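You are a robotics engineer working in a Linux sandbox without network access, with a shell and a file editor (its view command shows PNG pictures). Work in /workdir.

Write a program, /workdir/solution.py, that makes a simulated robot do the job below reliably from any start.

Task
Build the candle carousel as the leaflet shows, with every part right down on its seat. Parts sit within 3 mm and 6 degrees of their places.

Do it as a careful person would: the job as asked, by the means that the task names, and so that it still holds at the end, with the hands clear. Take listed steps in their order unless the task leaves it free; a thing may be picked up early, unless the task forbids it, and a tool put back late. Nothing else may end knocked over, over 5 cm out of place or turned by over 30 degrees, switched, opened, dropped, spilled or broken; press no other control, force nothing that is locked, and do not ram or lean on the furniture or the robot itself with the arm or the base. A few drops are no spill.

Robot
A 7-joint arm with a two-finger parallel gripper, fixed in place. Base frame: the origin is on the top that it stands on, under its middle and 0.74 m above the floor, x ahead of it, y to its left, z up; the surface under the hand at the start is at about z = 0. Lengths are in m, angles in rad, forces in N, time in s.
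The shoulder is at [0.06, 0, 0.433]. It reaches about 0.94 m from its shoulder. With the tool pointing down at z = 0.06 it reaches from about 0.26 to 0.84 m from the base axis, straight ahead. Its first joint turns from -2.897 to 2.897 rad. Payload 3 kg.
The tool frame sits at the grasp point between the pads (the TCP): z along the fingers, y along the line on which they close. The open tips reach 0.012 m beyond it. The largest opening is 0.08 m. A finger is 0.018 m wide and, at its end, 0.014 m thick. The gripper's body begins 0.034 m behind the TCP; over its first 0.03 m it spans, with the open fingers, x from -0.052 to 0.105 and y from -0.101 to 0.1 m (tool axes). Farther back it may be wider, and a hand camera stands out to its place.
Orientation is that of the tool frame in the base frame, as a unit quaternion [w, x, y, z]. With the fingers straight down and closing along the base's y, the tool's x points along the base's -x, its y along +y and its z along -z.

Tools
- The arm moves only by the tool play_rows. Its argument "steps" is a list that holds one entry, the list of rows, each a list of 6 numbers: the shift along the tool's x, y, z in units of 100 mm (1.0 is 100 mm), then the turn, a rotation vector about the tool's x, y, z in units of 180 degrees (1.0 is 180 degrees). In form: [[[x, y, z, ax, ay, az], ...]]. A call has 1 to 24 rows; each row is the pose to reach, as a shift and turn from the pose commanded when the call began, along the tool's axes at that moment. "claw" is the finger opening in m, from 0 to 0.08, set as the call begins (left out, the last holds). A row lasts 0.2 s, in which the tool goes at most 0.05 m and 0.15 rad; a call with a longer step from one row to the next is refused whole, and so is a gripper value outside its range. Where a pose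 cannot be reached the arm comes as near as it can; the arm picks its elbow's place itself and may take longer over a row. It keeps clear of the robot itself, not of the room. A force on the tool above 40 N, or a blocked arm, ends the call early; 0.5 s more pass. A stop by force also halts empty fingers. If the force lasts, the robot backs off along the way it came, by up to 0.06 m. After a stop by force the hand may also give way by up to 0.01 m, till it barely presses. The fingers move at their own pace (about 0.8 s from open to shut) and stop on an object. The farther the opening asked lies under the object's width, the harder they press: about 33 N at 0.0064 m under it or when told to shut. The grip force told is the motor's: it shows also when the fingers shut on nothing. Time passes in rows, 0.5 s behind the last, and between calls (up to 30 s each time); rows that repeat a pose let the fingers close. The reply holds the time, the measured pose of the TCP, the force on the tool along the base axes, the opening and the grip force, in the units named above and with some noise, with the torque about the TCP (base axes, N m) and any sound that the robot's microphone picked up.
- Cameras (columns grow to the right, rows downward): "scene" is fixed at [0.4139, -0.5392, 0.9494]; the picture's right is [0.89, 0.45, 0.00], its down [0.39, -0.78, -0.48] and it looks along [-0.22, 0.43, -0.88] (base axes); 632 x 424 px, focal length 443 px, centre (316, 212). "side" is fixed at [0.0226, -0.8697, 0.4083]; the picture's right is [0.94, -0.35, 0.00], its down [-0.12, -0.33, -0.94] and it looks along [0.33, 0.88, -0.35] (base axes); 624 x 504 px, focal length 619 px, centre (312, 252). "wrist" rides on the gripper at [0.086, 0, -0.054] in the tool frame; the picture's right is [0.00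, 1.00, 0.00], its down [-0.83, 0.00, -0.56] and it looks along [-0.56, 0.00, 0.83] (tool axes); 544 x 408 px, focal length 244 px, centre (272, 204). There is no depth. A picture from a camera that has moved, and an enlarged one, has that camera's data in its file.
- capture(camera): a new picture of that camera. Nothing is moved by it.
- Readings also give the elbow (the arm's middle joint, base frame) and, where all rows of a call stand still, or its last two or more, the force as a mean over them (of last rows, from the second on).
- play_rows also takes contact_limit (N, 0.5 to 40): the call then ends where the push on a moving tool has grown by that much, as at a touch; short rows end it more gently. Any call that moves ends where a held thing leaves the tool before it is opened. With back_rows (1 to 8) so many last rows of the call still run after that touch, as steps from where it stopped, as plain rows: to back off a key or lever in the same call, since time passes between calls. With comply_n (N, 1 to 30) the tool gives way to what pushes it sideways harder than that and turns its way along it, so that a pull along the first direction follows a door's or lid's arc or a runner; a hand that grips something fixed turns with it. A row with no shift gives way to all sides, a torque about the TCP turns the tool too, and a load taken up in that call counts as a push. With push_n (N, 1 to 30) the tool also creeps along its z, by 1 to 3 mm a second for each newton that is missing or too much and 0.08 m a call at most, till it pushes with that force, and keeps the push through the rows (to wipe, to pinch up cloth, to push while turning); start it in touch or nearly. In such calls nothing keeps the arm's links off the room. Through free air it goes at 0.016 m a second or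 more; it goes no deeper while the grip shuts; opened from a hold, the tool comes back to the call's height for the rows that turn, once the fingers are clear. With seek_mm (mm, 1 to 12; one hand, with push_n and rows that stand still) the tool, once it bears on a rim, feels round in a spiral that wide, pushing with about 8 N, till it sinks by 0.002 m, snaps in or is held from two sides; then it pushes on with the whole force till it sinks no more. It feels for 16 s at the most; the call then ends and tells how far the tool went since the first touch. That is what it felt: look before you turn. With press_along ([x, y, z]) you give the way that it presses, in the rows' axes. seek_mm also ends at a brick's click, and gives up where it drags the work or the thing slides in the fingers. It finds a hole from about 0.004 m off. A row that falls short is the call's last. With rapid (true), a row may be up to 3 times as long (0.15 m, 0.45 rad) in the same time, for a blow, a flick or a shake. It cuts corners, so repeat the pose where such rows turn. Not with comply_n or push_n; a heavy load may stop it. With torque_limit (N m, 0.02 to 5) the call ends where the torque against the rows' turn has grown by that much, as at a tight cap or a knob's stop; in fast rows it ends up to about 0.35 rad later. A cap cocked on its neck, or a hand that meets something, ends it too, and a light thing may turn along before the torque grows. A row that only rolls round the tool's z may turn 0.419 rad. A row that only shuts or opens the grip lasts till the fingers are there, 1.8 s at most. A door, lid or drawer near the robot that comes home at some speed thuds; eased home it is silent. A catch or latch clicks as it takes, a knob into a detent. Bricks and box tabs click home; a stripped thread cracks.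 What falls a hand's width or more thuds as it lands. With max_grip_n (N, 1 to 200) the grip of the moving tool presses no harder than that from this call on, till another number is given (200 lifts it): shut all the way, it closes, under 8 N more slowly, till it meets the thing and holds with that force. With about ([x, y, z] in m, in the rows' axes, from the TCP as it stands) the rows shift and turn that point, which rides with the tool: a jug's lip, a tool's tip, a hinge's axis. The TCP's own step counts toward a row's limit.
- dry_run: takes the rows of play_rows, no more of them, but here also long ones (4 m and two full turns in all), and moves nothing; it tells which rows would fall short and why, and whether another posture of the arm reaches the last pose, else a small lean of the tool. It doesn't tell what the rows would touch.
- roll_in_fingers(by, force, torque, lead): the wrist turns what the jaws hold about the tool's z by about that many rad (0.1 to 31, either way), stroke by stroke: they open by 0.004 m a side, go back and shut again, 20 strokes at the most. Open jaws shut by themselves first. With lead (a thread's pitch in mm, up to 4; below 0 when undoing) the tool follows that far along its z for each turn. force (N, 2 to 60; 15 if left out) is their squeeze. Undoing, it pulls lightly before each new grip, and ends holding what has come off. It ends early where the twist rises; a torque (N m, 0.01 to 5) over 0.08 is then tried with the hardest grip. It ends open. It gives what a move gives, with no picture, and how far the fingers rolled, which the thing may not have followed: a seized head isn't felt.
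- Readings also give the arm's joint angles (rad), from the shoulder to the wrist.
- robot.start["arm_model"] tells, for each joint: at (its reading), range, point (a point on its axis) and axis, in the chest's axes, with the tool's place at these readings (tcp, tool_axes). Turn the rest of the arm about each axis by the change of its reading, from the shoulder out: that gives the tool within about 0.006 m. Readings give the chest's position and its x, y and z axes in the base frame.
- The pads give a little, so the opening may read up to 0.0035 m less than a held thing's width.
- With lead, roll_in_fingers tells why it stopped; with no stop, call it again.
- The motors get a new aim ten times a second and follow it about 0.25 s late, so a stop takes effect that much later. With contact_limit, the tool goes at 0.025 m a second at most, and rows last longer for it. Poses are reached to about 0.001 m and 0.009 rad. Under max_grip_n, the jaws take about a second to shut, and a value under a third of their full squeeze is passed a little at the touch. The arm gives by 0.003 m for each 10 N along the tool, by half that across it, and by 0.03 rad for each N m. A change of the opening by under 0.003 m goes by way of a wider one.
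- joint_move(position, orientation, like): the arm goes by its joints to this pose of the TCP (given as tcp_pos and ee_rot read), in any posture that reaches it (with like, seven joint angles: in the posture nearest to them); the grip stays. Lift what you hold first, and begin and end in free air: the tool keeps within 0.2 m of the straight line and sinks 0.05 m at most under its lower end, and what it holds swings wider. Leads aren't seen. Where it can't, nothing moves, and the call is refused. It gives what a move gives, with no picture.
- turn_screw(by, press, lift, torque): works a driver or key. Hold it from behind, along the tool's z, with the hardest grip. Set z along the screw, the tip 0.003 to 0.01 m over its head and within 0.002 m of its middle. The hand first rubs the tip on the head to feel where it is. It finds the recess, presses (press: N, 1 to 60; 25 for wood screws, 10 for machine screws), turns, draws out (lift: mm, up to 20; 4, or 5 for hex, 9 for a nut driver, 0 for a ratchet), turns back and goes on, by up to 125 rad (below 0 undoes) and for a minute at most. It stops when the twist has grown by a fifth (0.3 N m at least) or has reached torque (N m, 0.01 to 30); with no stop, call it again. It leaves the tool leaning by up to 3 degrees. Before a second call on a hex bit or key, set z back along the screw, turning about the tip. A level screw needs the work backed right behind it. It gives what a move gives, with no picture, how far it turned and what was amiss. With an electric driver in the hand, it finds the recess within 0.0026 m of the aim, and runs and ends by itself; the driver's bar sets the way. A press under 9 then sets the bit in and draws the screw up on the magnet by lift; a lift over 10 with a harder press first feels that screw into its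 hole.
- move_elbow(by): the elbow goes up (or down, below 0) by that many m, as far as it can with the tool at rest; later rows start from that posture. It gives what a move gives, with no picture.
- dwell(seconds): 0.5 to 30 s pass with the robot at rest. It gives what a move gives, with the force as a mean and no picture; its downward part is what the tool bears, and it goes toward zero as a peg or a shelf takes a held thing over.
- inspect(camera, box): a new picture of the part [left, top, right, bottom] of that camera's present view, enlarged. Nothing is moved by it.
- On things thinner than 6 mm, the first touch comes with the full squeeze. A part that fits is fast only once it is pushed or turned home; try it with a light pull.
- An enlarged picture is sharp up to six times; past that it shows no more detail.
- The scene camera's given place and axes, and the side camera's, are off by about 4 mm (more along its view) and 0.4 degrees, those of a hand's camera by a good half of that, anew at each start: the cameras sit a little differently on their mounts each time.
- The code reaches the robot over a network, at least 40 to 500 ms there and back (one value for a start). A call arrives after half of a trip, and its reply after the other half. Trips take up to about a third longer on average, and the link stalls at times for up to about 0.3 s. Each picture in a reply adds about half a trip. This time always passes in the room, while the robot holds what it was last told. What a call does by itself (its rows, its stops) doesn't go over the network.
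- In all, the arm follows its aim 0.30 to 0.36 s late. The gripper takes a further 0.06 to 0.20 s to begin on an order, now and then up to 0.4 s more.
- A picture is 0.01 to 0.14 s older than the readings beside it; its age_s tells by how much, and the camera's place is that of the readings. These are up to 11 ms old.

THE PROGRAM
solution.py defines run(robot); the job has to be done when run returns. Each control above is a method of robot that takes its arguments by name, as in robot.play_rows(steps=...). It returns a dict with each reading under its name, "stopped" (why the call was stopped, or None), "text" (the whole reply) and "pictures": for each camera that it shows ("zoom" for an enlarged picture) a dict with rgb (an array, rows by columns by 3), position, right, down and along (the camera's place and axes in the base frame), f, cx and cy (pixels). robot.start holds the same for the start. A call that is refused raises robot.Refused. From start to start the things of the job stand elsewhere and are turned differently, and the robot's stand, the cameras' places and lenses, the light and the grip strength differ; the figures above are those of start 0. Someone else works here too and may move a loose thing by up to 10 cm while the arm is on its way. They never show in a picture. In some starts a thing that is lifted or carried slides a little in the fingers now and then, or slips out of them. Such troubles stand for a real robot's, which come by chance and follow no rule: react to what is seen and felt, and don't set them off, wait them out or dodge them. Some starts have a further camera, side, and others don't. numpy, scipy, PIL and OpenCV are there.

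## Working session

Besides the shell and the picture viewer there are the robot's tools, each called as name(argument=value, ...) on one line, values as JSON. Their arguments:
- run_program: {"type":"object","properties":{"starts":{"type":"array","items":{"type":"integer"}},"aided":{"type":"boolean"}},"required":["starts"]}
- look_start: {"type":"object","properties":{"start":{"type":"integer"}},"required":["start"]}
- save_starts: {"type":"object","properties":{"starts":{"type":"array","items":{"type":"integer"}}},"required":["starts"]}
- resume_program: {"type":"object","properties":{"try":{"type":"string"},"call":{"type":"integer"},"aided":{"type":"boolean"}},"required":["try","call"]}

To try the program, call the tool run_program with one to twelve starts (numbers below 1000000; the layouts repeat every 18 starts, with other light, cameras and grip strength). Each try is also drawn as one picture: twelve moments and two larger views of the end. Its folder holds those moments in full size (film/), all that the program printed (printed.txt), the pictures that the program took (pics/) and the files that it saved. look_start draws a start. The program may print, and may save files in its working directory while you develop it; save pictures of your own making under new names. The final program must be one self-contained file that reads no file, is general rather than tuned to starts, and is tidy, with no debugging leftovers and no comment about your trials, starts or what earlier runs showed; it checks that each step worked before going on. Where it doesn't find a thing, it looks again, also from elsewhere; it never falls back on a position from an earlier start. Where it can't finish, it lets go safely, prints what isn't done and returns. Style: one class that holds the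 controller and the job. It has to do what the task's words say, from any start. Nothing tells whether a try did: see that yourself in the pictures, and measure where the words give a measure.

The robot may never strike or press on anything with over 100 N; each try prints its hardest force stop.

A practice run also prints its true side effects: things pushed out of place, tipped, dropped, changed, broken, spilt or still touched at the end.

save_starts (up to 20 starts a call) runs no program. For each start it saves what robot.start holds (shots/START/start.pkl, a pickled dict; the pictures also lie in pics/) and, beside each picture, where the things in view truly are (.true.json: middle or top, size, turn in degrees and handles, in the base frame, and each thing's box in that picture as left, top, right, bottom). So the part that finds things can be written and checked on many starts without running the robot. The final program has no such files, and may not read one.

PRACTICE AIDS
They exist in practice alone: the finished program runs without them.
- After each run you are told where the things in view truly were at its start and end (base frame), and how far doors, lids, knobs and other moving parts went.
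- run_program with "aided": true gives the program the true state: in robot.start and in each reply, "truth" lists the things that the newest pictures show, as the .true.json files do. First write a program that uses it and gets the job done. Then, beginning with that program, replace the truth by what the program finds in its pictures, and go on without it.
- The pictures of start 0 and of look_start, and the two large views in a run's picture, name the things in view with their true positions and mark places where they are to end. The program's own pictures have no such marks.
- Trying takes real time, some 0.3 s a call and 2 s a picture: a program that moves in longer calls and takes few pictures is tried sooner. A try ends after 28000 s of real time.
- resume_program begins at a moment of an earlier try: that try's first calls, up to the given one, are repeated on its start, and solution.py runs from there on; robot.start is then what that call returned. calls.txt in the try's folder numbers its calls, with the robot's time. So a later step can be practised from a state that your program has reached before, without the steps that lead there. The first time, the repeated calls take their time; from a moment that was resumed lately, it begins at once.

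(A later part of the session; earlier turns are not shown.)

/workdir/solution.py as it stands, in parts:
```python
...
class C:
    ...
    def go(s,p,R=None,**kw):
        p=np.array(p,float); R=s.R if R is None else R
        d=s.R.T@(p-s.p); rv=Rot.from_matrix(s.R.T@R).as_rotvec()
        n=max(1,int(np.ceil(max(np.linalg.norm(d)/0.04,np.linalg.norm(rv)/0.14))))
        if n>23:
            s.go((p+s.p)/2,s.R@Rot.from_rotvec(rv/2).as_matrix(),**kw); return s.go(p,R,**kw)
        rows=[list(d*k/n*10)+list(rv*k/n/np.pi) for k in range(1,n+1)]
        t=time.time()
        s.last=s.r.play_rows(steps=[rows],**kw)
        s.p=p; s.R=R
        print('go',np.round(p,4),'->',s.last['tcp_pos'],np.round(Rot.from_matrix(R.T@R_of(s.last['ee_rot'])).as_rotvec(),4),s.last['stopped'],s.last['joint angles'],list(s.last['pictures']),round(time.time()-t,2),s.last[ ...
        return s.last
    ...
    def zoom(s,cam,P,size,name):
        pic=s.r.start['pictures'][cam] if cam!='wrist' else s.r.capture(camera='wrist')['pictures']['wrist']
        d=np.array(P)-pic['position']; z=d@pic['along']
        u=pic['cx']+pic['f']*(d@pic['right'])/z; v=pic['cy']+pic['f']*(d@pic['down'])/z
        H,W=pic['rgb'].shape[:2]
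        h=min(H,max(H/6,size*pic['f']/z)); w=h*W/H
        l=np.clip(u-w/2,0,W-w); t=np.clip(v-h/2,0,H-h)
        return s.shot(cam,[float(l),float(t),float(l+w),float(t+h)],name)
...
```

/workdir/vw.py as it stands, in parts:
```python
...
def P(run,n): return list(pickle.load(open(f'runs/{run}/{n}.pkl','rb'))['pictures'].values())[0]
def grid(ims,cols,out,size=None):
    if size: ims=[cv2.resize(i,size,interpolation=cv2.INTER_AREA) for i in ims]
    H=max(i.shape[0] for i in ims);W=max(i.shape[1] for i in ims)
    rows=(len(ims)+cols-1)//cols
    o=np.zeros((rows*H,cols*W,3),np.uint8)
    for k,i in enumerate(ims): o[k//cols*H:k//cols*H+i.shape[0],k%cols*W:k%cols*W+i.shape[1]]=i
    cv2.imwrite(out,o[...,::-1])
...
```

View /workdir/v/a.png

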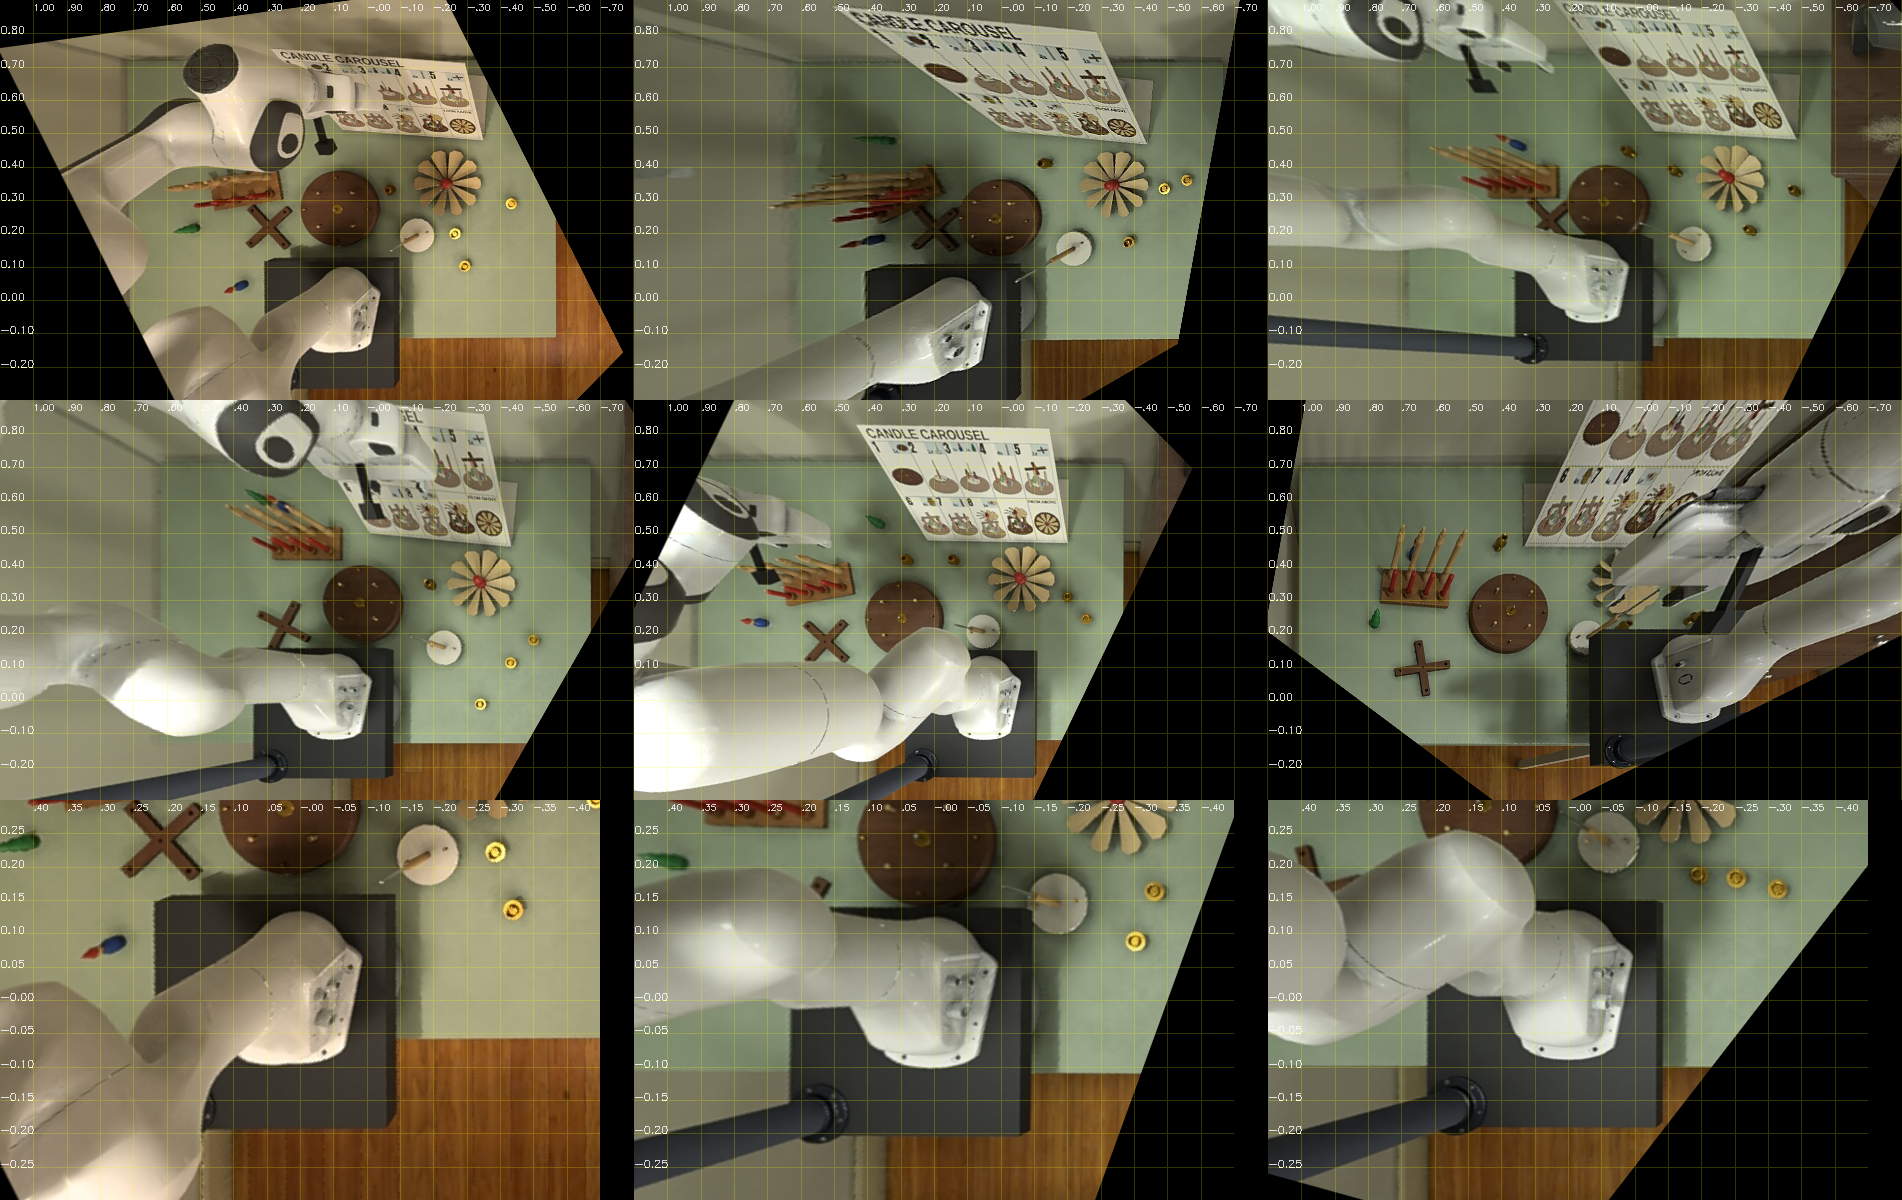

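```bash
cd /workdir; mkdir -p src; cat > src/a_kin.py <<'EOF'
import cv2
import numpy as np
from scipy.spatial.transform import Rotation

UP = np.array([0.0, 0.0, 1.0])

# ---------------------------------------------------------------- the arm

SHOULDER = np.array([0.06, 0.0, 0.433])
UPPER_ARM = np.array([0.0825, 0.0, 0.316])
FOREARM = np.array([-0.0825, 0.0, 0.384])
WRIST_TO_TCP = np.array([-0.088, 0.0, 0.207])
JOINT_LOW = np.array([-2.862, -1.727, -2.862, 0.105, -2.862, -0.575, -3.647])
JOINT_HIGH = np.array([2.862, 1.727, 2.862, 3.036, 2.862, 3.124, 2.076])


def about(axis, angle):
    """Rotation matrices about the x (0), y (1) or z (2) axis, for any array of angles."""
    angle = np.asarray(angle, float)
    i, j = (axis + 1) % 3, (axis + 2) % 3
    m = np.zeros(angle.shape + (3, 3))
    m[..., axis, axis] = 1
    m[..., i, i] = m[..., j, j] = np.cos(angle)
    m[..., j, i] = np.sin(angle)
    m[..., i, j] = -np.sin(angle)
    return m


def turn(vector):
    return Rotation.from_rotvec(vector).as_matrix()


def turn_vector(matrix):
    return Rotation.from_matrix(matrix).as_rotvec()


def norm(v):
    return np.linalg.norm(v, axis=-1)


def unit(v):
    return v / np.maximum(norm(v), 1e-12)[..., None]


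def wrap(angle, period=2 * np.pi):
    return (angle + period / 2) % period - period / 2


def pose(position=(0, 0, 0), rotation=np.eye(3)):
    """4 x 4 pose matrices; both arguments broadcast."""
    position, rotation = np.asarray(position, float), np.asarray(rotation, float)
    m = np.zeros(np.broadcast_shapes(position.shape[:-1], rotation.shape[:-2]) + (4, 4))
    m[..., :3, :3], m[..., :3, 3], m[..., 3, 3] = rotation, position, 1
    return m


def apply(m, points):
    """Points (n, 3) carried by poses (..., 4, 4)."""
    return points @ np.swapaxes(m[..., :3, :3], -1, -2) + m[..., None, :3, 3]


def shifted(m, by):
    return pose(by) @ m


def tool_axes(yaw, lean):
    """Fingers down, the camera's side towards yaw, the wrist leaning away from that side."""
    return about(2, yaw) @ about(0, np.pi) @ about(1, lean)


def link_poses(q):
    """Poses of the upper arm, the elbow, the forearm, the wrist and the tool."""
    r3 = about(2, q[..., 0]) @ about(1, q[..., 1]) @ about(2, q[..., 2])
    elbow = SHOULDER + r3 @ UPPER_ARM
    r4 = r3 @ about(1, q[..., 3])
    wrist = elbow + r4 @ FOREARM
    r5 = r4 @ about(2, q[..., 4])
    r6 = r5 @ about(1, q[..., 5])
    tool = pose(wrist + r6 @ WRIST_TO_TCP, r6 @ about(2, q[..., 6]))
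    return pose(SHOULDER, r3), pose(elbow, r4), pose(wrist, r5), pose(wrist, r6), tool


def postures(tools, step=0.1, margin=0.06):
    """All postures for tool poses (n, 4, 4), sampled over the last joint: (which pose, joints)."""
    q7 = np.arange(JOINT_LOW[6] + margin, JOINT_HIGH[6] - margin, step)
    index, q7 = np.repeat(np.arange(len(tools)), len(q7)), np.tile(q7, len(tools))
    r6 = tools[index, :3, :3] @ about(2, -q7)
    reach = tools[index, :3, 3] - r6 @ WRIST_TO_TCP - SHOULDER
    a, b = norm(UPPER_ARM), norm(FOREARM)
    cosine = (norm(reach) ** 2 - a * a - b * b) / (2 * a * b)
    q4 = np.arccos(np.clip(cosine, -1, 1)) + np.arccos(UPPER_ARM @ FOREARM / (a * b))
    in4 = about(1, -q4) @ UPPER_ARM + FOREARM
    in6 = np.einsum("nij,ni->nj", r6, reach)
    ratio = in4[:, 2] / np.hypot(in6[:, 0], in6[:, 2])
    keep = np.flatnonzero((cosine < 0.97) & (q4 < JOINT_HIGH[3] - margin) & (abs(ratio) < 1))
    sign, keep = np.repeat([1, -1], len(keep)), np.tile(keep, 2)
    index, q7, r6, q4, in4, in6, ratio = (v[keep] for v in (index, q7, r6, q4, in4, in6, ratio))
    q6 = wrap(sign * np.arccos(ratio) - np.arctan2(in6[:, 0], in6[:, 2]))
    in5 = np.einsum("nij,nj->ni", about(1, q6), in6)
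    q5 = wrap(np.arctan2(0, in4[:, 0]) - np.arctan2(in5[:, 1], in5[:, 0]))
    r3 = r6 @ about(1, -q6) @ about(2, -q5) @ about(1, -q4)
    q1, q2 = np.arctan2(r3[:, 1, 2], r3[:, 0, 2]), np.arccos(np.clip(r3[:, 2, 2], -1, 1))
    q3 = np.arctan2(r3[:, 2, 1], -r3[:, 2, 0])
    q = np.vstack([np.c_[q1, q2, q3, q4, q5, q6, q7],
                   np.c_[wrap(q1 + np.pi), -q2, wrap(q3 + np.pi), q4, q5, q6, q7]])
    inside = ((q > JOINT_LOW + margin - 1e-9) & (q < JOINT_HIGH - margin)).all(1)
    return np.tile(index, 2)[inside], q[inside]


def swivel(q):
    """How far the elbow is swung out of the upright plane through shoulder and wrist."""
    links = link_poses(q)
    line = unit(links[2][..., :3, 3] - SHOULDER)
    side = unit(np.cross(UP, line))
    elbow = links[1][..., :3, 3] - SHOULDER
    return np.arctan2((elbow * side).sum(-1), (elbow * np.cross(line, side)).sum(-1))
EOF
cat > lib1.py <<'EOF'
import pickle,time
np.set_printoptions(precision=4,suppress=True,linewidth=200)
def T_of(o):
    q=o['ee_rot']; return pose(o['tcp_pos'],Rotation.from_quat([q[1],q[2],q[3],q[0]]).as_matrix())
class C:
    def __init__(s,robot):
        s.r=robot; s.last=robot.start; s.T=T_of(s.last)
    @property
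    def q(s): return np.array(s.last['joint angles'])
    def rep(s,tag,T):
        M=T_of(s.last)
        print(tag,T[:3,3],'err mm',np.round((M-T)[:3,3]*1e3,1),np.round(turn_vector(T[:3,:3].T@M[:3,:3]),3),s.q,'sw %.2f'%swivel(s.q),'F',s.last['contact_force'],'gap',s.last['finger_gap'],s.last['gripper_force'],s.last['time_s'],s.last['stopped'] or '')
    def jm(s,T,sw=0):
        _,q=postures(T[None],0.03)
        if not len(q): print('noik',T[:3,3]); return False
        cost=3*abs(swivel(q)-sw)+0.15*abs(q-s.q).sum(1)+0.3*abs(q[:,2])
        q=q[cost.argmin()]
        if abs(swivel(q)-sw)>1: print('badswivel',T[:3,3]); return False
        x,y,z,w=Rotation.from_matrix(T[:3,:3]).as_quat()
        try: s.last=s.r.joint_move(position=T[:3,3].tolist(),orientation=[w,x,y,z],like=q.tolist())
        except s.r.Refused as e: print('refused',T[:3,3],q,e); return False
        s.T=T; s.rep('jm',T); print('    like',q.round(3)); return True
    def go(s,T,step=0.04,**kw):
        D=np.linalg.inv(s.T)@T; d=D[:3,3]; rv=turn_vector(D[:3,:3])
        n=min(24,max(1,int(np.ceil(max(norm(d)/step,norm(rv)/0.14)))))
        rows=[list(d*k/n*10)+list(rv*k/n/np.pi) for k in range(1,n+1)]
        rows+=[rows[-1]]*kw.pop('hold',0)
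        s.last=s.r.play_rows(steps=[rows],**kw)
        s.T=T_of(s.last) if s.last['stopped'] else T
        s.rep('go',T)
        extra=[l for l in s.last['text'].split('\n')[12:]]
        if extra: print('   ',extra)
        return s.last
    def shot(s,cam,name,box=None):
        o=s.r.capture(camera=cam) if box is None else s.r.inspect(camera=cam,box=box)
        o['reading']=s.last
        pickle.dump(o,open(f'{name}.pkl','wb'))
        return list(o['pictures'].values())[0]
    def zoom(s,cam,P,size,name):
        pic=s.r.start['pictures'][cam] if cam!='wrist' else s.shot(cam,name+'_w')
        d=np.array(P)-pic['position']; z=d@pic['along']
        u=pic['cx']+pic['f']*(d@pic['right'])/z; v=pic['cy']+pic['f']*(d@pic['down'])/z
        H,W=pic['rgb'].shape[:2]
        h=min(H*0.9,max(H/6,size*pic['f']/z)); w=h*W/H
        l=np.clip(u-w/2,0,W-w); t=np.clip(v-h/2,0,H-h)
        return s.shot(cam,name,[float(l),float(t),float(l+w),float(t+h)])
    def view(s,P,size,az,el,dist,name):
        az,el=np.radians([az,el]); lean=max(0,np.radians(52)-el)
        R=tool_axes(az,lean); cam=np.array(P)+dist*np.array([np.cos(az)*np.cos(el),np.sin(az)*np.cos(el),np.sin(el)])
        if s.jm(pose(cam-R@[0.086,0,-0.054],R)): s.zoom('wrist',P,size,name)
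EOF
cat src/a_kin.py lib1.py - > solution.py <<'EOF'
def run(robot):
    c=C(robot)
    print(link_poses(c.q)[4],T_of(c.last))
    B=[0.259,0.393,0.025]
    for k,(az,el,d) in enumerate([(180,70,0.3),(240,70,0.3),(300,75,0.3),(0,70,0.3),(180,88,0.4),(120,60,0.33),(70,60,0.33)]):
        c.view(B,0.25,az,el,d,f'base{k}')
    for k,(az,el,d) in enumerate([(120,60,0.22),(180,80,0.22),(270,45,0.22)]):
        c.view([0.09,0.66,0.01],0.19,az,el,d,f'cross{k}')
    c.view([0.34,0.66,0.07],0.18,185,20,0.3,'rack0')
    c.zoom('wrist',[0.362,0.634,0.125],0.05,'pil_top');c.zoom('wrist',[0.358,0.584,0.035],0.05,'pil_bot');c.zoom('wrist',[0.306,0.588,0.05],0.09,'candle')
    c.view([0.235,0.782,0.03],0.08,215,35,0.2,'tree0')
    c.view([0.235,0.782,0.03],0.08,215,65,0.3,'tree1')
    c.view([0.34,0.66,0.07],0.22,230,88,0.3,'rack1')
    c.view([0.436,0.669,0.03],0.08,280,65,0.3,'gnome0')
    c.view([0.436,0.669,0.03],0.08,285,35,0.32,'gnome1')
    c.view([0.466,0.414,0.015],0.05,280,75,0.2,'cup0')
    c.view([0.186,0.164,0.03],0.14,30,70,0.35,'tt0')
    c.view([0.186,0.164,0.08],0.2,45,40,0.35,'tt1')
    c.view([0.33,0.08,0.03],0.22,20,75,0.35,'fan0')
    for sw in (0,0.5):
      T=pose([0.3,0.3,0.25],tool_axes(3.9,0)); c.jm(T,sw)
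      for k in range(3): c.go(T)
      for k in range(3): c.go(shifted(T,[0,0,-0.05*k-0.05]))
      for k in range(4): c.go(shifted(T,[0.0005*k+0.0005,0,-0.15]))
      c.go(T)
    c.go(T,claw=0.0); c.zoom('wrist',T[:3,3],0.04,'shut')
    c.go(T,claw=0.02); c.zoom('wrist',T[:3,3],0.045,'gap20')
    print(robot.dry_run(steps=[[[2.5,0,0,0,0,0]]])['text'])
EOF
```

```text
(no output)
```

run_program(starts=[17], aided=true)

```text
start 17: the program ran to its end; ended at 141 s after 94 calls; force stops 0; side effects: none; picture: runs/006_start17/film.png
truly, at the start (base frame, m): carousel base middle [0.259, 0.393, 0.02], turned -94.0 degrees; turntable middle [0.186, 0.164, 0.088], turned -89.0 degrees; fir tree middle [0.235, 0.782, 0.031], turned -51.0 degrees; gnome middle [0.436, 0.669, 0.032], turned 77.0 degrees; turned pillar middle [0.37, 0.734, 0.077], turned -95.0 degrees; candle cup middle [0.245, -0.149, 0.015], turned -131.0 degrees; thin candle middle [0.318, 0.738, 0.048], turned -95.0 degrees; turned pillar middle [0.366, 0.684, 0.077], turned -95.0 degrees; candle cup middle [0.34, -0.112, 0.015], turned 15.0 degrees; thin candle middle [0.314, 0.688, 0.048], turned -95.0 degrees; turned pillar middle [0.362, 0.634, 0.077], turned -95.0 degrees; candle cup middle [0.218, 0.059, 0.015], turned -16.0 degrees; thin candle middle [0.31, 0.638, 0.048], turned -95.0 degrees; turned pillar middle [0.358, 0.584, 0.077], turned -95.0 degrees; candle cup middle [0.466, 0.414, 0.015], turned 64.0 degrees; thin candle middle [0.306, 0.588, 0.048], turned -95.0 degrees
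truly, at the end (base frame, m): carousel base middle [0.259, 0.393, 0.02], turned -94.0 degrees; turntable middle [0.186, 0.164, 0.088], turned -89.0 degrees; fir tree middle [0.235, 0.782, 0.031], turned -51.0 degrees; gnome middle [0.436, 0.669, 0.032], turned 77.0 degrees; turned pillar middle [0.37, 0.734, 0.077], turned -95.0 degrees; candle cup middle [0.245, -0.149, 0.015], turned -131.0 degrees; thin candle middle [0.318, 0.738, 0.048], turned -95.0 degrees; turned pillar middle [0.366, 0.684, 0.077], turned -95.0 degrees; candle cup middle [0.34, -0.112, 0.015], turned 15.0 degrees; thin candle middle [0.314, 0.688, 0.048], turned -95.0 degrees; turned pillar middle [0.362, 0.634, 0.077], turned -95.0 degrees; candle cup middle [0.218, 0.059, 0.015], turned -16.0 degrees; thin candle middle [0.31, 0.638, 0.048], turned -95.0 degrees; turned pillar middle [0.358, 0.584, 0.077], turned -95.0 degrees; candle cup middle [0.466, 0.414, 0.015], turned 64.0 degrees; thin candle middle [0.306, 0.588, 0.048], turned -95.0 degrees
xes: [[1.0, 0.0, 0.0], [0.0, 1.0, 0.0], [0.0, 0.0, 1.0]]']
go [0.3  0.3  0.25] err mm [ 0.   0.7 -0.3] [ 0.004 -0.005  0.   ] [-0.353 -0.445  1.382  2.728  0.768  0.648 -0.403] sw 0.44 F [-0.5, -0.2, 0.6] gap 0.08 0.0 121.5 
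    ['chest axes: [[1.0, 0.0, 0.0], [0.0, 1.0, 0.0], [0.0, 0.0, 1.0]]']
go [0.3  0.3  0.25] err mm [ 0.   0.7 -0.3] [ 0.004 -0.005  0.   ] [-0.353 -0.445  1.382  2.728  0.768  0.648 -0.403] sw 0.44 F [-0.2, -0.3, 1.0] gap 0.08 0.1 122.8 
    ['chest axes: [[1.0, 0.0, 0.0], [0.0, 1.0, 0.0], [0.0, 0.0, 1.0]]']
go [0.3 0.3 0.2] err mm [-1.   1.1  0.5] [ 0.003 -0.003 -0.002] [-0.747 -0.332  1.813  2.724  0.789  0.456 -0.415] sw 0.32 F [0.6, 0.0, -0.4] gap 0.08 0.0 124.3 
go [0.3  0.3  0.15] err mm [0.  0.9 0. ] [ 0.002 -0.006 -0.001] [-1.129 -0.442  2.25   2.656  1.068  0.386 -0.623] sw 0.35 F [-0.2, -0.1, -0.7] gap 0.08 0.0 125.8 
go [0.3 0.3 0.1] err mm [-0.1 -0.7 -0.3] [ 0.004 -0.005 -0.001] [-1.304 -0.6    2.466  2.562  1.347  0.367 -0.838] sw 0.39 F [0.7, 0.2, -0.1] gap 0.08 0.0 127.3 
go [0.3005 0.3    0.1   ] err mm [-0.6 -0.7 -0.1] [ 0.004 -0.005 -0.001] [-1.304 -0.6    2.466  2.562  1.347  0.367 -0.836] sw 0.39 F [-0.6, -0.4, 0.2] gap 0.08 0.0 128.5 
go [0.301 0.3   0.1  ] err mm [-0.4  0.2 -0.3] [ 0.004 -0.005 -0.001] [-1.304 -0.602  2.464  2.56   1.344  0.368 -0.834] sw 0.39 F [0.0, -0.1, -0.3] gap 0.08 0.0 129.8 
go [0.3015 0.3    0.1   ] err mm [-1.   0.2 -0.3] [ 0.004 -0.005 -0.001] [-1.304 -0.602  2.464  2.56   1.344  0.368 -0.834] sw 0.39 F [-0.8, 0.4, -0.1] gap 0.08 0.0 131.0 
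go [0.302 0.3   0.1  ] err mm [ 0.   0.3 -0.3] [ 0.004 -0.005 -0.001] [-1.306 -0.604  2.463  2.557  1.342  0.37  -0.834] sw 0.39 F [-0.1, 0.4, 0.0] gap 0.08 0.0 132.3 
go [0.3  0.3  0.25] err mm [-1.6  0.6 -1.4] [ 0.001 -0.002  0.   ] [-0.325 -0.4    1.351  2.735  0.705  0.62  -0.358] sw 0.39 F [-0.3, -0.6, -0.4] gap 0.08 0.2 134.4 
go [0.3  0.3  0.25] err mm [-1.4  0.8 -1.3] [ 0.004 -0.     0.   ] [-0.326 -0.4    1.353  2.733  0.705  0.621 -0.358] sw 0.39 F [-0.2, -0.1, 0.4] gap 0.0002 17.6 136.3 
    ['chest axes: [[1.0, 0.0, 0.0], [0.0, 1.0, 0.0], [0.0, 0.0, 1.0]]']
go [0.3  0.3  0.25] err mm [-1.4  0.8 -1.3] [ 0.004 -0.     0.   ] [-0.326 -0.4    1.353  2.733  0.705  0.621 -0.358] sw 0.39 F [-0.7, 0.1, 0.2] gap 0.0198 0.1 139.3 
    ['chest axes: [[1.0, 0.0, 0.0], [0.0, 1.0, 0.0], [0.0, 0.0, 1.0]]']
would fall short: row 1 (row 1: the arm would meet the robot's body; short by 0.142 m and 0.0 rad; no clear posture reaches the last pose from here)
```

```bash
cd /workdir; sed -i "s/\[12:\]\]/[11:] if not l.startswith(('chest','stop'))]/" lib1.py; grep -v chest runs/006_start17/printed.txt | head -62 | tail -54 | sed 's/ F \[.*gap//' | tr -s ' '| cut -c1-170; python3 -c "
from vw import *
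import os
r='006_start17'
grid([P(r,n)['rgb'] for n in 'base0 base4 cross0 rack0 pil_top pil_bot candle tree0 gnome0 gnome1 cup0 tt0 shut gap20 rack1'.split() if os.path.exists(f'runs/{r}/{n}.pkl')][:12],4,'v/a.png',(480,360))
"
```

```text
 like [ 0.256 -0.012 0.883 2.62 0.018 0.53 1.123]
jm [0.2507 0.3786 0.2529] err mm [ 0. -0.4 -0.4] [-0.002 -0.001 -0.004] [ 0.731 -0.033 0.377 2.651 0.026 0.522 0.033] sw 0.01 0.08 0.1 6.4 
 like [ 0.801 -0.032 0.306 2.65 0.02 0.523 0.043]
jm [0.2548 0.4002 0.2608] err mm [ 0.1 0.6 -0.4] [-0.003 0.002 -0.004] [ 0.74 0.005 0.379 2.574 -0.002 0.565 -0.977] sw -0.00 0.08 0.0 10.3 
 like [ 1.37 0.001 -0.252 2.579 0.001 0.561 -0.977]
jm [0.2756 0.393 0.2529] err mm [-0. 0. -0.3] [-0.004 0. -0.004] [ 0.691 0.031 0.375 2.569 -0.026 0.545 -2.056] sw -0.01 0.08 0.1 14.3 
 like [ 0.7 0.031 0.366 2.571 -0.022 0.542 -2.057]
jm [0.331 0.393 0.3708] err mm [-0.1 -0.1 0.1] [-0.002 -0.002 0.002] [ 0.895 -0.134 0.07 2.391 0.012 0.883 0.96 ] sw 0.01 0.08 0.0 20.9 
 like [ 1.014 -0.133 -0.046 2.389 -0.008 0.885 0.973]
jm [0.2195 0.4614 0.2568] err mm [-0.3 -0.1 -0.3] [-0.001 0.003 0.002] [ 2.395 0.284 -1.126 2.423 0.44 0.641 1.974] sw 0.26 0.08 0.0 25.8 
 like [ 2.368 0.269 -1.101 2.422 0.41 0.636 1.993]
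jm [0.286 0.4672 0.2568] err mm [-0.1 0.6 0.1] [-0.002 -0.004 0.002] [ 1.183 0.192 -0.061 2.327 0.016 0.628 -3.25 ] sw 0.01 0.08 0.1 35.5 
 like [ 1.182 0.189 -0.061 2.331 0.02 0.622 -3.257]
jm [0.078 0.6808 0.1465] err mm [-0.2 -0.2 0.2] [-0.004 -0.002 0. ] [ 1.358 0.81 0.209 1.646 -0.239 0.71 -3.548] sw -0.15 0.08 0.0 39.4 
 like [ 1.403 0.804 0.159 1.647 -0.177 0.704 -3.587]
jm [0.1378 0.66 0.1727] err mm [ 0.3 -0.2 -0.4] [0. 0.002 0.002] [ 1.449 0.7 0.005 1.745 -0.002 0.695 1.456] sw -0.00 0.08 0.0 48.6 
 like [ 1.454 0.701 -0.001 1.744 0.001 0.697 1.453]
jm [0.09 0.5832 0.1015] err mm [ 0. -0.4 0.3] [ 0.005 0.001 -0.005] [ 1.536 0.71 -0.014 1.944 0. 0.609 -0.051] sw 0.01 0.08 0.1 53.3 
 like [ 1.528 0.712 -0.007 1.941 -0.002 0.61 -0.047]
jm [0.1033 0.6393 0.0812] err mm [0.6 0.1 0.2] [-0.002 0.001 -0.001] [1.391 0.93 0. 1.597 0.703 0.911 0.778] sw -0.00 0.08 0.1 57.2 
 like [1.371 0.93 0.025 1.597 0.679 0.903 0.793]
jm [0.1552 0.7261 0.0679] err mm [ 0.2 -0. 0.3] [0. 0.002 0.001] [ 1.4 1.307 -0.017 0.864 0.243 1.196 0.67 ] sw 0.02 0.08 0.1 65.0 
 like [ 1.393 1.303 -0.003 0.874 0.227 1.187 0.673]
jm [0.2016 0.7586 0.2479] err mm [ 0. -0. -0.4] [ 0.002 0.001 -0. ] [ 1.401 0.941 -0.026 1.094 0.024 1.11 0.764] sw 0.02 0.08 0.1 68.6 
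 like [ 1.406 0.938 -0.033 1.099 0.029 1.106 0.763]
jm [0.3885 0.7179 0.3158] err mm [-1. 1. -0.3] [ 0.003 -0.001 -0.001] [ 1.141 0.99 0.003 0.829 -0.005 1.321 0.272] sw -0.00 0.08 0.1 72.7 
 like [ 1.118 0.987 0.049 0.837 -0.042 1.319 0.283]
jm [0.4431 0.6288 0.2479] err mm [ 0.1 -0.1 -0.1] [-0.002 0.001 0.003] [ 0.986 0.791 0.051 1.363 -0.044 0.991 -0.698] sw -0.04 0.08 0.0 77.7 
 like [ 0.999 0.789 0.034 1.365 -0.029 0.988 -0.707]
jm [0.4866 0.48 0.1368] err mm [-0. 0. -0.5] [-0. -0. -0.001] [ 0.901 0.794 -0.005 1.651 -0.302 0.897 -0.726] sw 0.00 0.08 0.0 80.8 
 like [ 0.919 0.794 -0.028 1.652 -0.281 0.894 -0.737]
jm [0.4601 0.4477 0.1542] err mm [ 0. -0.5 0.4] [ 0.002 -0.001 0.003] [ 0.834 0.592 0.007 2.014 -0.005 0.534 -0.897] sw -0.00 0.08 0.0 83.9 
 like [ 0.86 0.593 -0.018 2.011 0.02 0.537 -0.917]
noik [0.2152 0.1809 0.3049]
jm [0.324 0.302 0.2343] err mm [-0.3 0.1 -0.4] [0.003 0.002 0.003] [ 0.768 -0.051 0.08 2.854 -0.051 0.129 -3.026] sw 0.00 0.08 0.2 89.5 
 like [ 0.778 -0.052 0.066 2.852 -0.067 0.132 -3.017]
jm [0.3343 0.0816 0.3141] err mm [-0.2 -0.1 -0.4] [ 0.006 -0.001 -0.001] [ 0.963 -0.883 -0.824 2.978 -0.735 0.997 -2.674] sw -0.66 0.08 0.1 93.5 
 like [ 0.981 -0.894 -0.84 2.974 -0.754 1.012 -2.657]
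jm [0.3 0.3 0.25] err mm [-0.6 -0.1 -0.2] [ 0.001 0.003 -0.004] [ 0.925 -0.126 -0.03 2.775 -0.01 0.492 0.143] sw -0.00 0.08 0.0 100.0 
 like [ 0.873 -0.125 0.025 2.776 0.007 0.491 0.133]
go [0.3 0.3 0.25] err mm [-0.6 -0.1 -0.2] [0.002 0.001 0.002] [ 0.923 -0.124 -0.028 2.775 -0.01 0.492 0.15 ] sw -0.00 0.08 0.0 101.2 
go [0.3 0.3 0.25] err mm [-0.6 -0.1 -0.2] [0.002 0.001 0.002] [ 0.923 -0.124 -0.028 2.775 -0.01 0.492 0.15 ] sw -0.00 0.08 0.1 102.6 
go [0.3 0.3 0.25] err mm [-0.6 -0.1 -0.2] [0.002 0.001 0.002] [ 0.923 -0.124 -0.028 2.775 -0.01 0.492 0.15 ] sw -0.00 0.08 0.0 103.8 
go [0.3 0.3 0.2] err mm [ 0.6 0.2 -0.4] [0.002 0.001 0.002] [ 0.918 0.045 -0.023 2.773 0. 0.325 0.141] sw 0.00 0.08 0.1 105.3 
go [0.3 0.3 0.15] err mm [ 0. 0. -1.2] [0.002 0.001 0.002] [ 0.862 0.232 0.024 2.747 -0.044 0.166 0.175] sw -0.01 0.08 0.0 106.8 
go [0.3 0.3 0.1] err mm [-0.5 -0.4 -1.1] [0.002 0.001 0.002] [ 0.883 0.419 0.002 2.697 -0.061 0.028 0.188] sw -0.00 0.08 0.1 108.3 
go [0.3005 0.3 0.1 ] err mm [-0.5 0.2 0. ] [0.002 0.001 0.002] [ 0.881 0.417 0.002 2.695 -0.059 0.031 0.188] sw -0.00 0.08 0.1 109.7 
go [0.301 0.3 0.1 ] err mm [ 0. -0.3 -0.2] [0.002 0.001 0.002] [ 0.88 0.417 0.002 2.695 -0.061 0.031 0.185] sw -0.00 0.08 0.1 110.9 
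go [0.3015 0.3 0.1 ] err mm [-0.6 -0.2 -0.2] [0.002 0.001 0.002] [ 0.88 0.417 0.002 2.695 -0.061 0.031 0.185] sw -0.00 0.08 0.2 112.3 
go [0.302 0.3 0.1 ] err mm [-0.5 0.6 -0.3] [0.002 0.001 0.002] [ 0.88 0.419 0.002 2.693 -0.061 0.033 0.185] sw -0.00 0.08 0.1 113.5 
go [0.3 0.3 0.25] err mm [-0.1 -1.3 -1.1] [0.002 0.001 0.005] [ 0.829 -0.124 0.07 2.779 0.016 0.487 0.129] sw 0.01 0.08 0.0 115.5 
jm [0.3 0.3 0.25] err mm [ 0. 0.6 -0.4] [ 0.002 -0.006 0. ] [-0.353 -0.445 1.382 2.728 0.768 0.648 -0.403] sw 0.44 0.08 0.1 118.9 
 like [-0.372 -0.485 1.403 2.72 0.815 0.683 -0.437]
go [0.3 0.3 0.25] err mm [ 0. 0.7 -0.4] [ 0.002 -0.006 0. ] [-0.353 -0.445 1.382 2.728 0.768 0.648 -0.403] sw 0.44 0.08 0.0 120.2 
```

View /workdir/v/a.png

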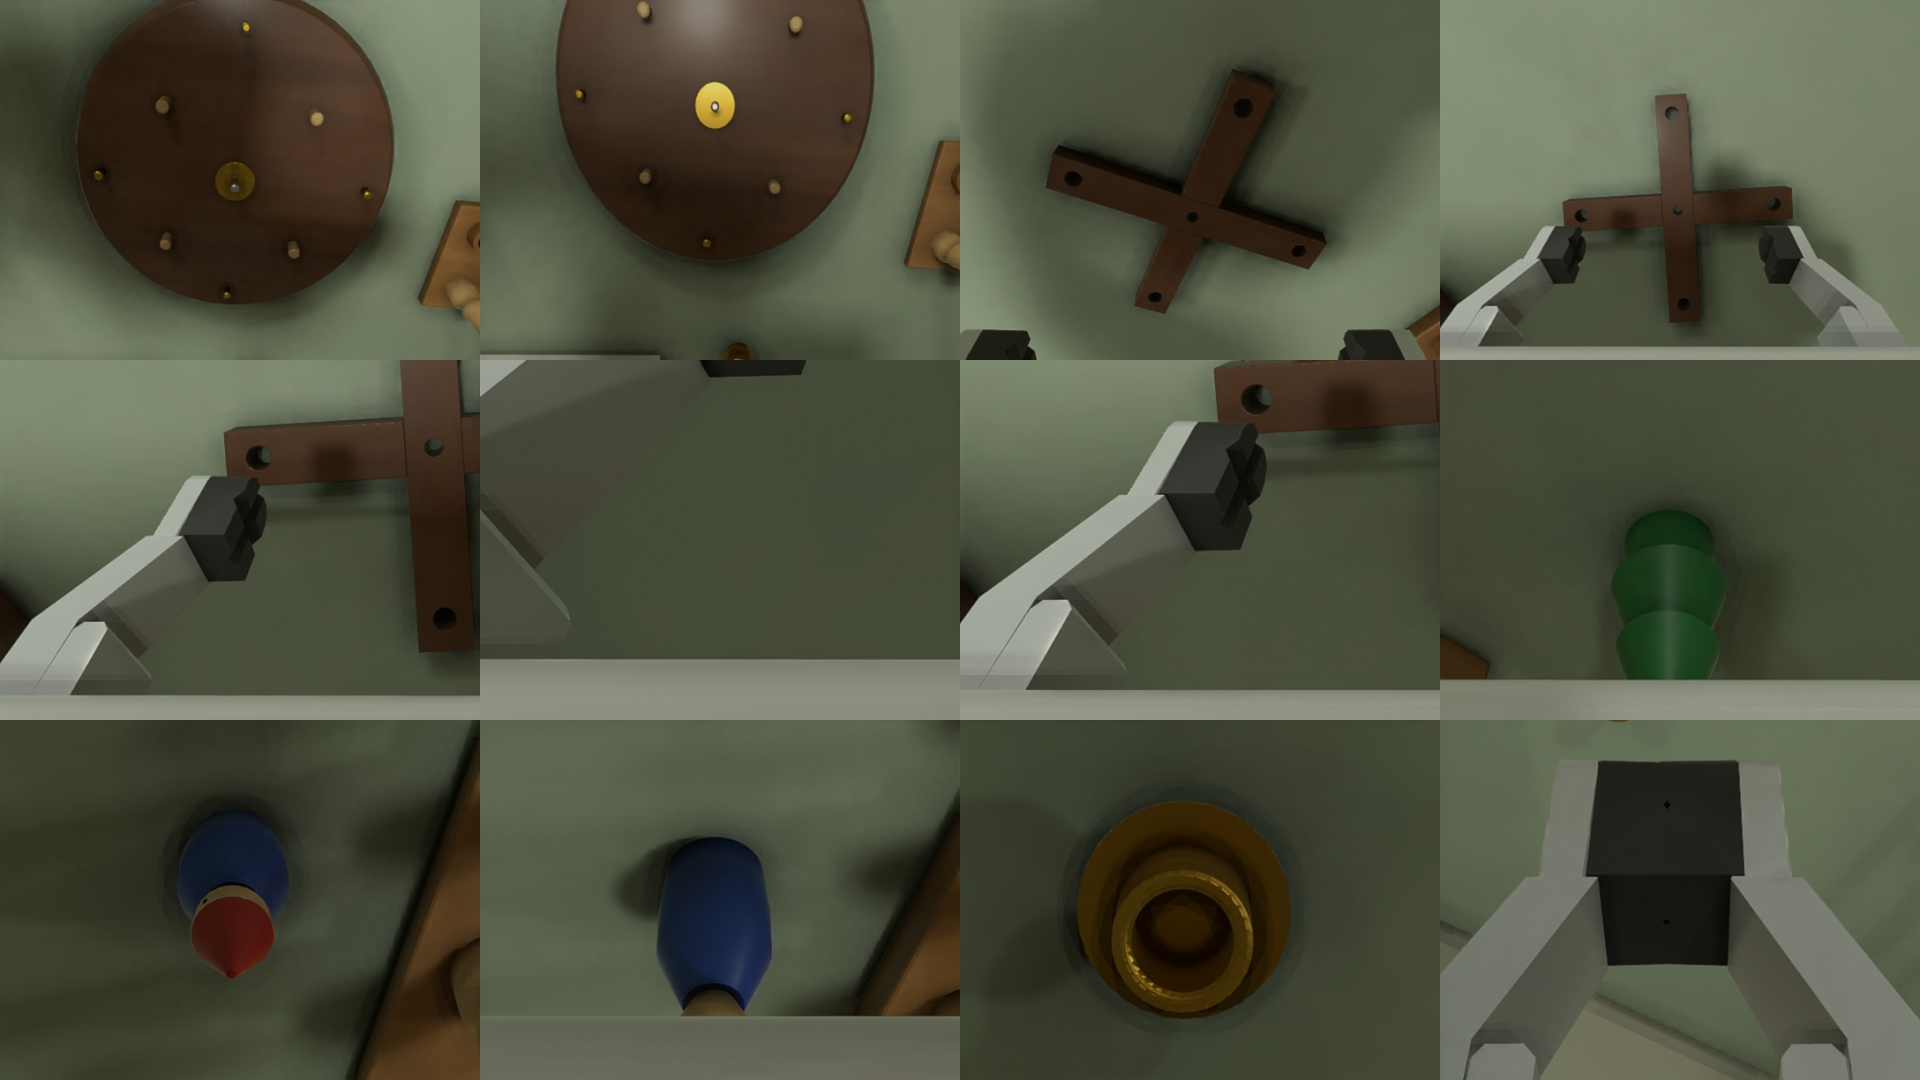

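```bash
cd /workdir; sed -i 's/lean=max(0,np.radians(52)-el)/lean=-max(0,np.radians(52)-el)/' lib1.py; sed -i "s/; print('    like',q.round(3))//" lib1.py
cat >> vw.py <<'EOF'
def back(pic,uv,z):
    uv=np.asarray(uv,float)
    d=pic['along']+(uv[...,:1]-pic['cx'])/pic['f']*pic['right']+(uv[...,1:]-pic['cy'])/pic['f']*pic['down']
    return pic['position']+d*((z-pic['position'][2])/d[...,2:])
EOF
python3 -c "
from vw import *
print(back(P('004_start0',8),[88*544/600,163*408/440],0.045),back(P('004_start0',11),[284*544/600,(724-440)*408/440],0.045),back(P('005_start0','fan2'),[352,700],0.045))
"
cat src/a_kin.py lib1.py - > solution.py <<'EOF'
def run(robot):
    c=C(robot)
    c.jm(pose([0.45,-0.15,0.36],tool_axes(np.pi,0)))
    for k,(x,y) in enumerate([(745,80),(745,290),(975,310),(1215,320),(320,590),(525,600),(725,630),(930,600),(1143,630)]):
        u=100+(1424-x)/4; v=120+(768-y)/4
        c.shot('wrist',f'leaf{k}',[u-45,v-34,u+45,v+34])
    show=np.array([0.125,-0.585,0.36]); yaw=np.radians(160)
    def present(name,dz,size):
        c.jm(pose(show,tool_axes(yaw,0))); c.zoom('side',show-[0,0,dz],size,name+'_s'); c.zoom('wrist',show-[0,0,dz],size,name+'_h')
        c.jm(pose(show,turn(np.array([np.cos(yaw),np.sin(yaw),0])*1.3)@tool_axes(yaw,0))); c.zoom('side',(c.T@[0,0,dz*1.8,1])[:3],size*0.6,name+'_u')
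    c.jm(pose(show,tool_axes(yaw+1.57,0))); c.go(c.T,claw=0.012); c.zoom('side',show,0.04,'fing0')
    c.jm(pose(show,tool_axes(yaw+0.5,0))); c.go(c.T,claw=0.06); c.zoom('side',show,0.05,'fing1')
    for name,p,z,yw,lean,dz,size in [('cup',[0.288,-0.438],0.03,2.2,0,0.015,0.05),('fan',[0.352,-0.238],0.05,2.5,0,0.025,0.09),('tt',[0.195,-0.159],0.165,2.3,0.7,0.08,0.2),
          ('tree',[0.217,0.506],0.035,4.4,0,0.005,0.08),('gnome',[0.048,0.363],0.036,4.7,0,0.005,0.08),('pillar',[0.37,0.281],0.115,3.3,0,0.04,0.15),('candle',[0.319,0.272],0.06,1.73+np.pi,0,0.015,0.09)]:
        if name=='candle': yw=3.3
        T=pose(p+[z],tool_axes(yw,lean)); H=pose(p+[0.33 if name in('pillar','candle','tt') else 0.22],tool_axes(yw,lean))
        c.go(c.T,claw=0.04)
        if not c.jm(H): continue
        c.go(shifted(T,[0,0,0.04])); c.go(T,step=0.01); c.go(T,claw=0.0,max_grip_n=15 if name in ('tree','gnome') else 200); c.zoom('wrist',T[:3,3]-[0,0,dz],size,name+'_g')
        c.go(shifted(T,[0,0,0.03]),step=0.005); c.go(H)
        if name=='tt':
            c.jm(pose(show+[0,0,0.05],tool_axes(yaw,lean))); c.zoom('side',show-[0,0,0.03],0.2,'tt_s'); c.zoom('wrist',show-[0,0,0.1],0.13,'tt_h')
            c.jm(pose(show+[0.03,0.1,0],turn(np.array([np.cos(yaw),np.sin(yaw),0])*0.6)@tool_axes(yaw,lean))); c.zoom('side',(c.T@np.linalg.inv(T)@(p+[0.01,1]))[:3],0.1,'tt_u')
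        else: present(name,dz,size)
        c.jm(H); c.go(shifted(T,[0,0,0.025])); c.go(shifted(T,[0,0,-0.002]),step=0.003,contact_limit=5); c.go(c.T,claw=0.04); c.go(H)
EOF
```

```text
[ 0.34272236 -0.23888422  0.045     ] [ 0.35016413 -0.23719231  0.045     ] [ 0.26425267 -0.41858893  0.045     ]
```

run_program(starts=[0], aided=true)

```text
start 0: the program ran to its end; ended at 223 s after 156 calls; force stops 4, the hardest at 54 N; side effects: none; picture: runs/007_start0/film.png
truly, at the start (base frame, m): carousel base middle [0.275, 0.07, 0.02], turned -90.0 degrees; turntable middle [0.195, -0.159, 0.088], turned -72.0 degrees; fir tree middle [0.217, 0.506, 0.031], turned 87.0 degrees; gnome middle [0.048, 0.363, 0.032], turned 142.0 degrees; turned pillar middle [0.346, 0.429, 0.077], turned -81.0 degrees; candle cup middle [0.199, -0.271, 0.015], turned -32.0 degrees; thin candle middle [0.294, 0.42, 0.048], turned -81.0 degrees; turned pillar middle [0.354, 0.379, 0.077], turned -81.0 degrees; candle cup middle [0.288, -0.438, 0.015], turned -4.0 degrees; thin candle middle [0.303, 0.371, 0.048], turned -81.0 degrees; turned pillar middle [0.362, 0.33, 0.077], turned -81.0 degrees; candle cup middle [0.103, -0.3, 0.015], turned -90.0 degrees; thin candle middle [0.311, 0.321, 0.048], turned -81.0 degrees; turned pillar middle [0.37, 0.281, 0.077], turned -81.0 degrees; candle cup middle [0.33, -0.079, 0.015], turned -110.0 degrees; thin candle middle [0.319, 0.272, 0.048], turned -81.0 degrees
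truly, at the end (base frame, m): carousel base middle [0.275, 0.07, 0.02], turned -90.0 degrees; turntable middle [0.194, -0.16, 0.088], turned -71.0 degrees; fir tree middle [0.213, 0.506, 0.031], turned 87.0 degrees; gnome middle [0.048, 0.364, 0.032], turned 138.0 degrees; turned pillar middle [0.346, 0.429, 0.077], turned -80.0 degrees; candle cup middle [0.199, -0.271, 0.015], turned -32.0 degrees; thin candle middle [0.294, 0.42, 0.048], turned -80.0 degrees; turned pillar middle [0.354, 0.38, 0.077], turned -80.0 degrees; candle cup middle [0.288, -0.438, 0.015], turned -4.0 degrees; thin candle middle [0.303, 0.371, 0.048], turned -80.0 degrees; turned pillar middle [0.362, 0.33, 0.077], turned -80.0 degrees; candle cup middle [0.103, -0.3, 0.015], turned -90.0 degrees; thin candle middle [0.311, 0.322, 0.048], turned -80.0 degrees; turned pillar middle [0.37, 0.281, 0.077], turned -81.0 degrees; candle cup middle [0.33, -0.079, 0.015], turned -110.0 degrees; thin candle middle [0.319, 0.273, 0.048], turned -81.0 degrees
w 0.00 F [-0.2, -1.0, -0.9] gap 0.0402 0.0 195.1 
go [0.319 0.272 0.06 ] err mm [ 5.3  3.6 32.4] [-0.016 -0.078  0.   ] [ 0.913  0.461 -0.094  2.726 -0.052 -0.113  0.724] sw 0.05 F [0.4, 0.5, -0.5] gap 0.0402 0.0 196.5 stopped in row 5: the force on the tool passed its limit at 54 N (the readings are from after the stop); the commanded pose is now the measured one
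go [0.319 0.272 0.06 ] err mm [ 8.1  7.7 37.2] [-0.023 -0.062  0.002] [ 0.867  0.442 -0.058  2.716 -0.059 -0.079  0.717] sw 0.03 F [-0.2, 0.6, 5.9] gap 0.0105 0.2 198.0 stopped in row 1: the force on the tool passed its limit at 40 N (the readings are from after the stop); the commanded pose is now the measured one
go [0.319 0.272 0.09 ] err mm [0.9 1.6 5.8] [-0.006 -0.004  0.002] [ 0.794  0.428  0.002  2.716 -0.065 -0.007  0.702] sw -0.00 F [-0.1, -0.3, 10.7] gap 0.0106 0.0 199.6 
go [0.319 0.272 0.33 ] err mm [-0.5 -1.1  1.4] [-0.002 -0.     0.002] [ 0.731 -0.377  0.08   2.751  0.045  0.768  0.616] sw 0.03 F [0.2, 0.1, -0.8] gap 0.0103 0.1 201.8 
jm [ 0.125 -0.585  0.36 ] err mm [-0.7  0.   0.2] [-0.    -0.002  0.001] [-1.485  0.194  0.024  2.009 -0.003  0.937 -1.11 ] sw -0.00 F [-0.1, -0.2, 0.5] gap 0.0103 0.1 206.6 
jm [ 0.125 -0.585  0.36 ] err mm [-0.1 -0.5 -0.1] [ 0. -0. -0.] [-1.487  0.089  0.129  2.388 -2.321  0.78   1.073] sw -0.01 F [0.0, 0.0, 0.0] gap 0.0103 0.0 211.2 
jm [0.319 0.272 0.33 ] err mm [-0.5  0.  -0.1] [-0.     0.002  0.002] [ 0.75  -0.372  0.065  2.749  0.033  0.764  0.628] sw 0.03 F [-0.4, 0.9, 0.4] gap 0.0103 0.0 216.0 
go [0.319 0.272 0.085] err mm [ 1.6  1.  11.1] [ 0.    -0.     0.002] [ 0.784  0.426  0.     2.712 -0.101  0.002  0.73 ] sw 0.00 F [0.3, 0.4, 1.8] gap 0.0103 0.0 218.3 stopped in row 7: the force on the tool passed its limit at 40 N (the readings are from after the stop); the commanded pose is now the measured one
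go [0.319 0.272 0.058] err mm [ 1.6  0.6 37.9] [ 0.    -0.004  0.   ] [ 0.789  0.428 -0.003  2.714 -0.101  0.     0.73 ] sw 0.00 F [0.4, 0.1, 1.2] gap 0.0103 0.1 219.4 stopped in row 3: the force on the tool changed by as much as was asked; the commanded pose now lies on the row's line, as far along as the tool got
go [0.3206 0.2726 0.0959] err mm [0.3 0.  0.5] [0.001 0.008 0.002] [ 0.777  0.424  0.005  2.71  -0.101  0.014  0.726] sw -0.00 F [0.4, 0.4, 1.1] gap 0.0406 0.1 220.8 
go [0.319 0.272 0.33 ] err mm [ 2.1 -0.4  0.6] [0.002 0.004 0.   ] [ 0.689 -0.368  0.122  2.74   0.065  0.773  0.599] sw 0.05 F [0.2, 0.6, -1.0] gap 0.0406 0.2 222.7
```

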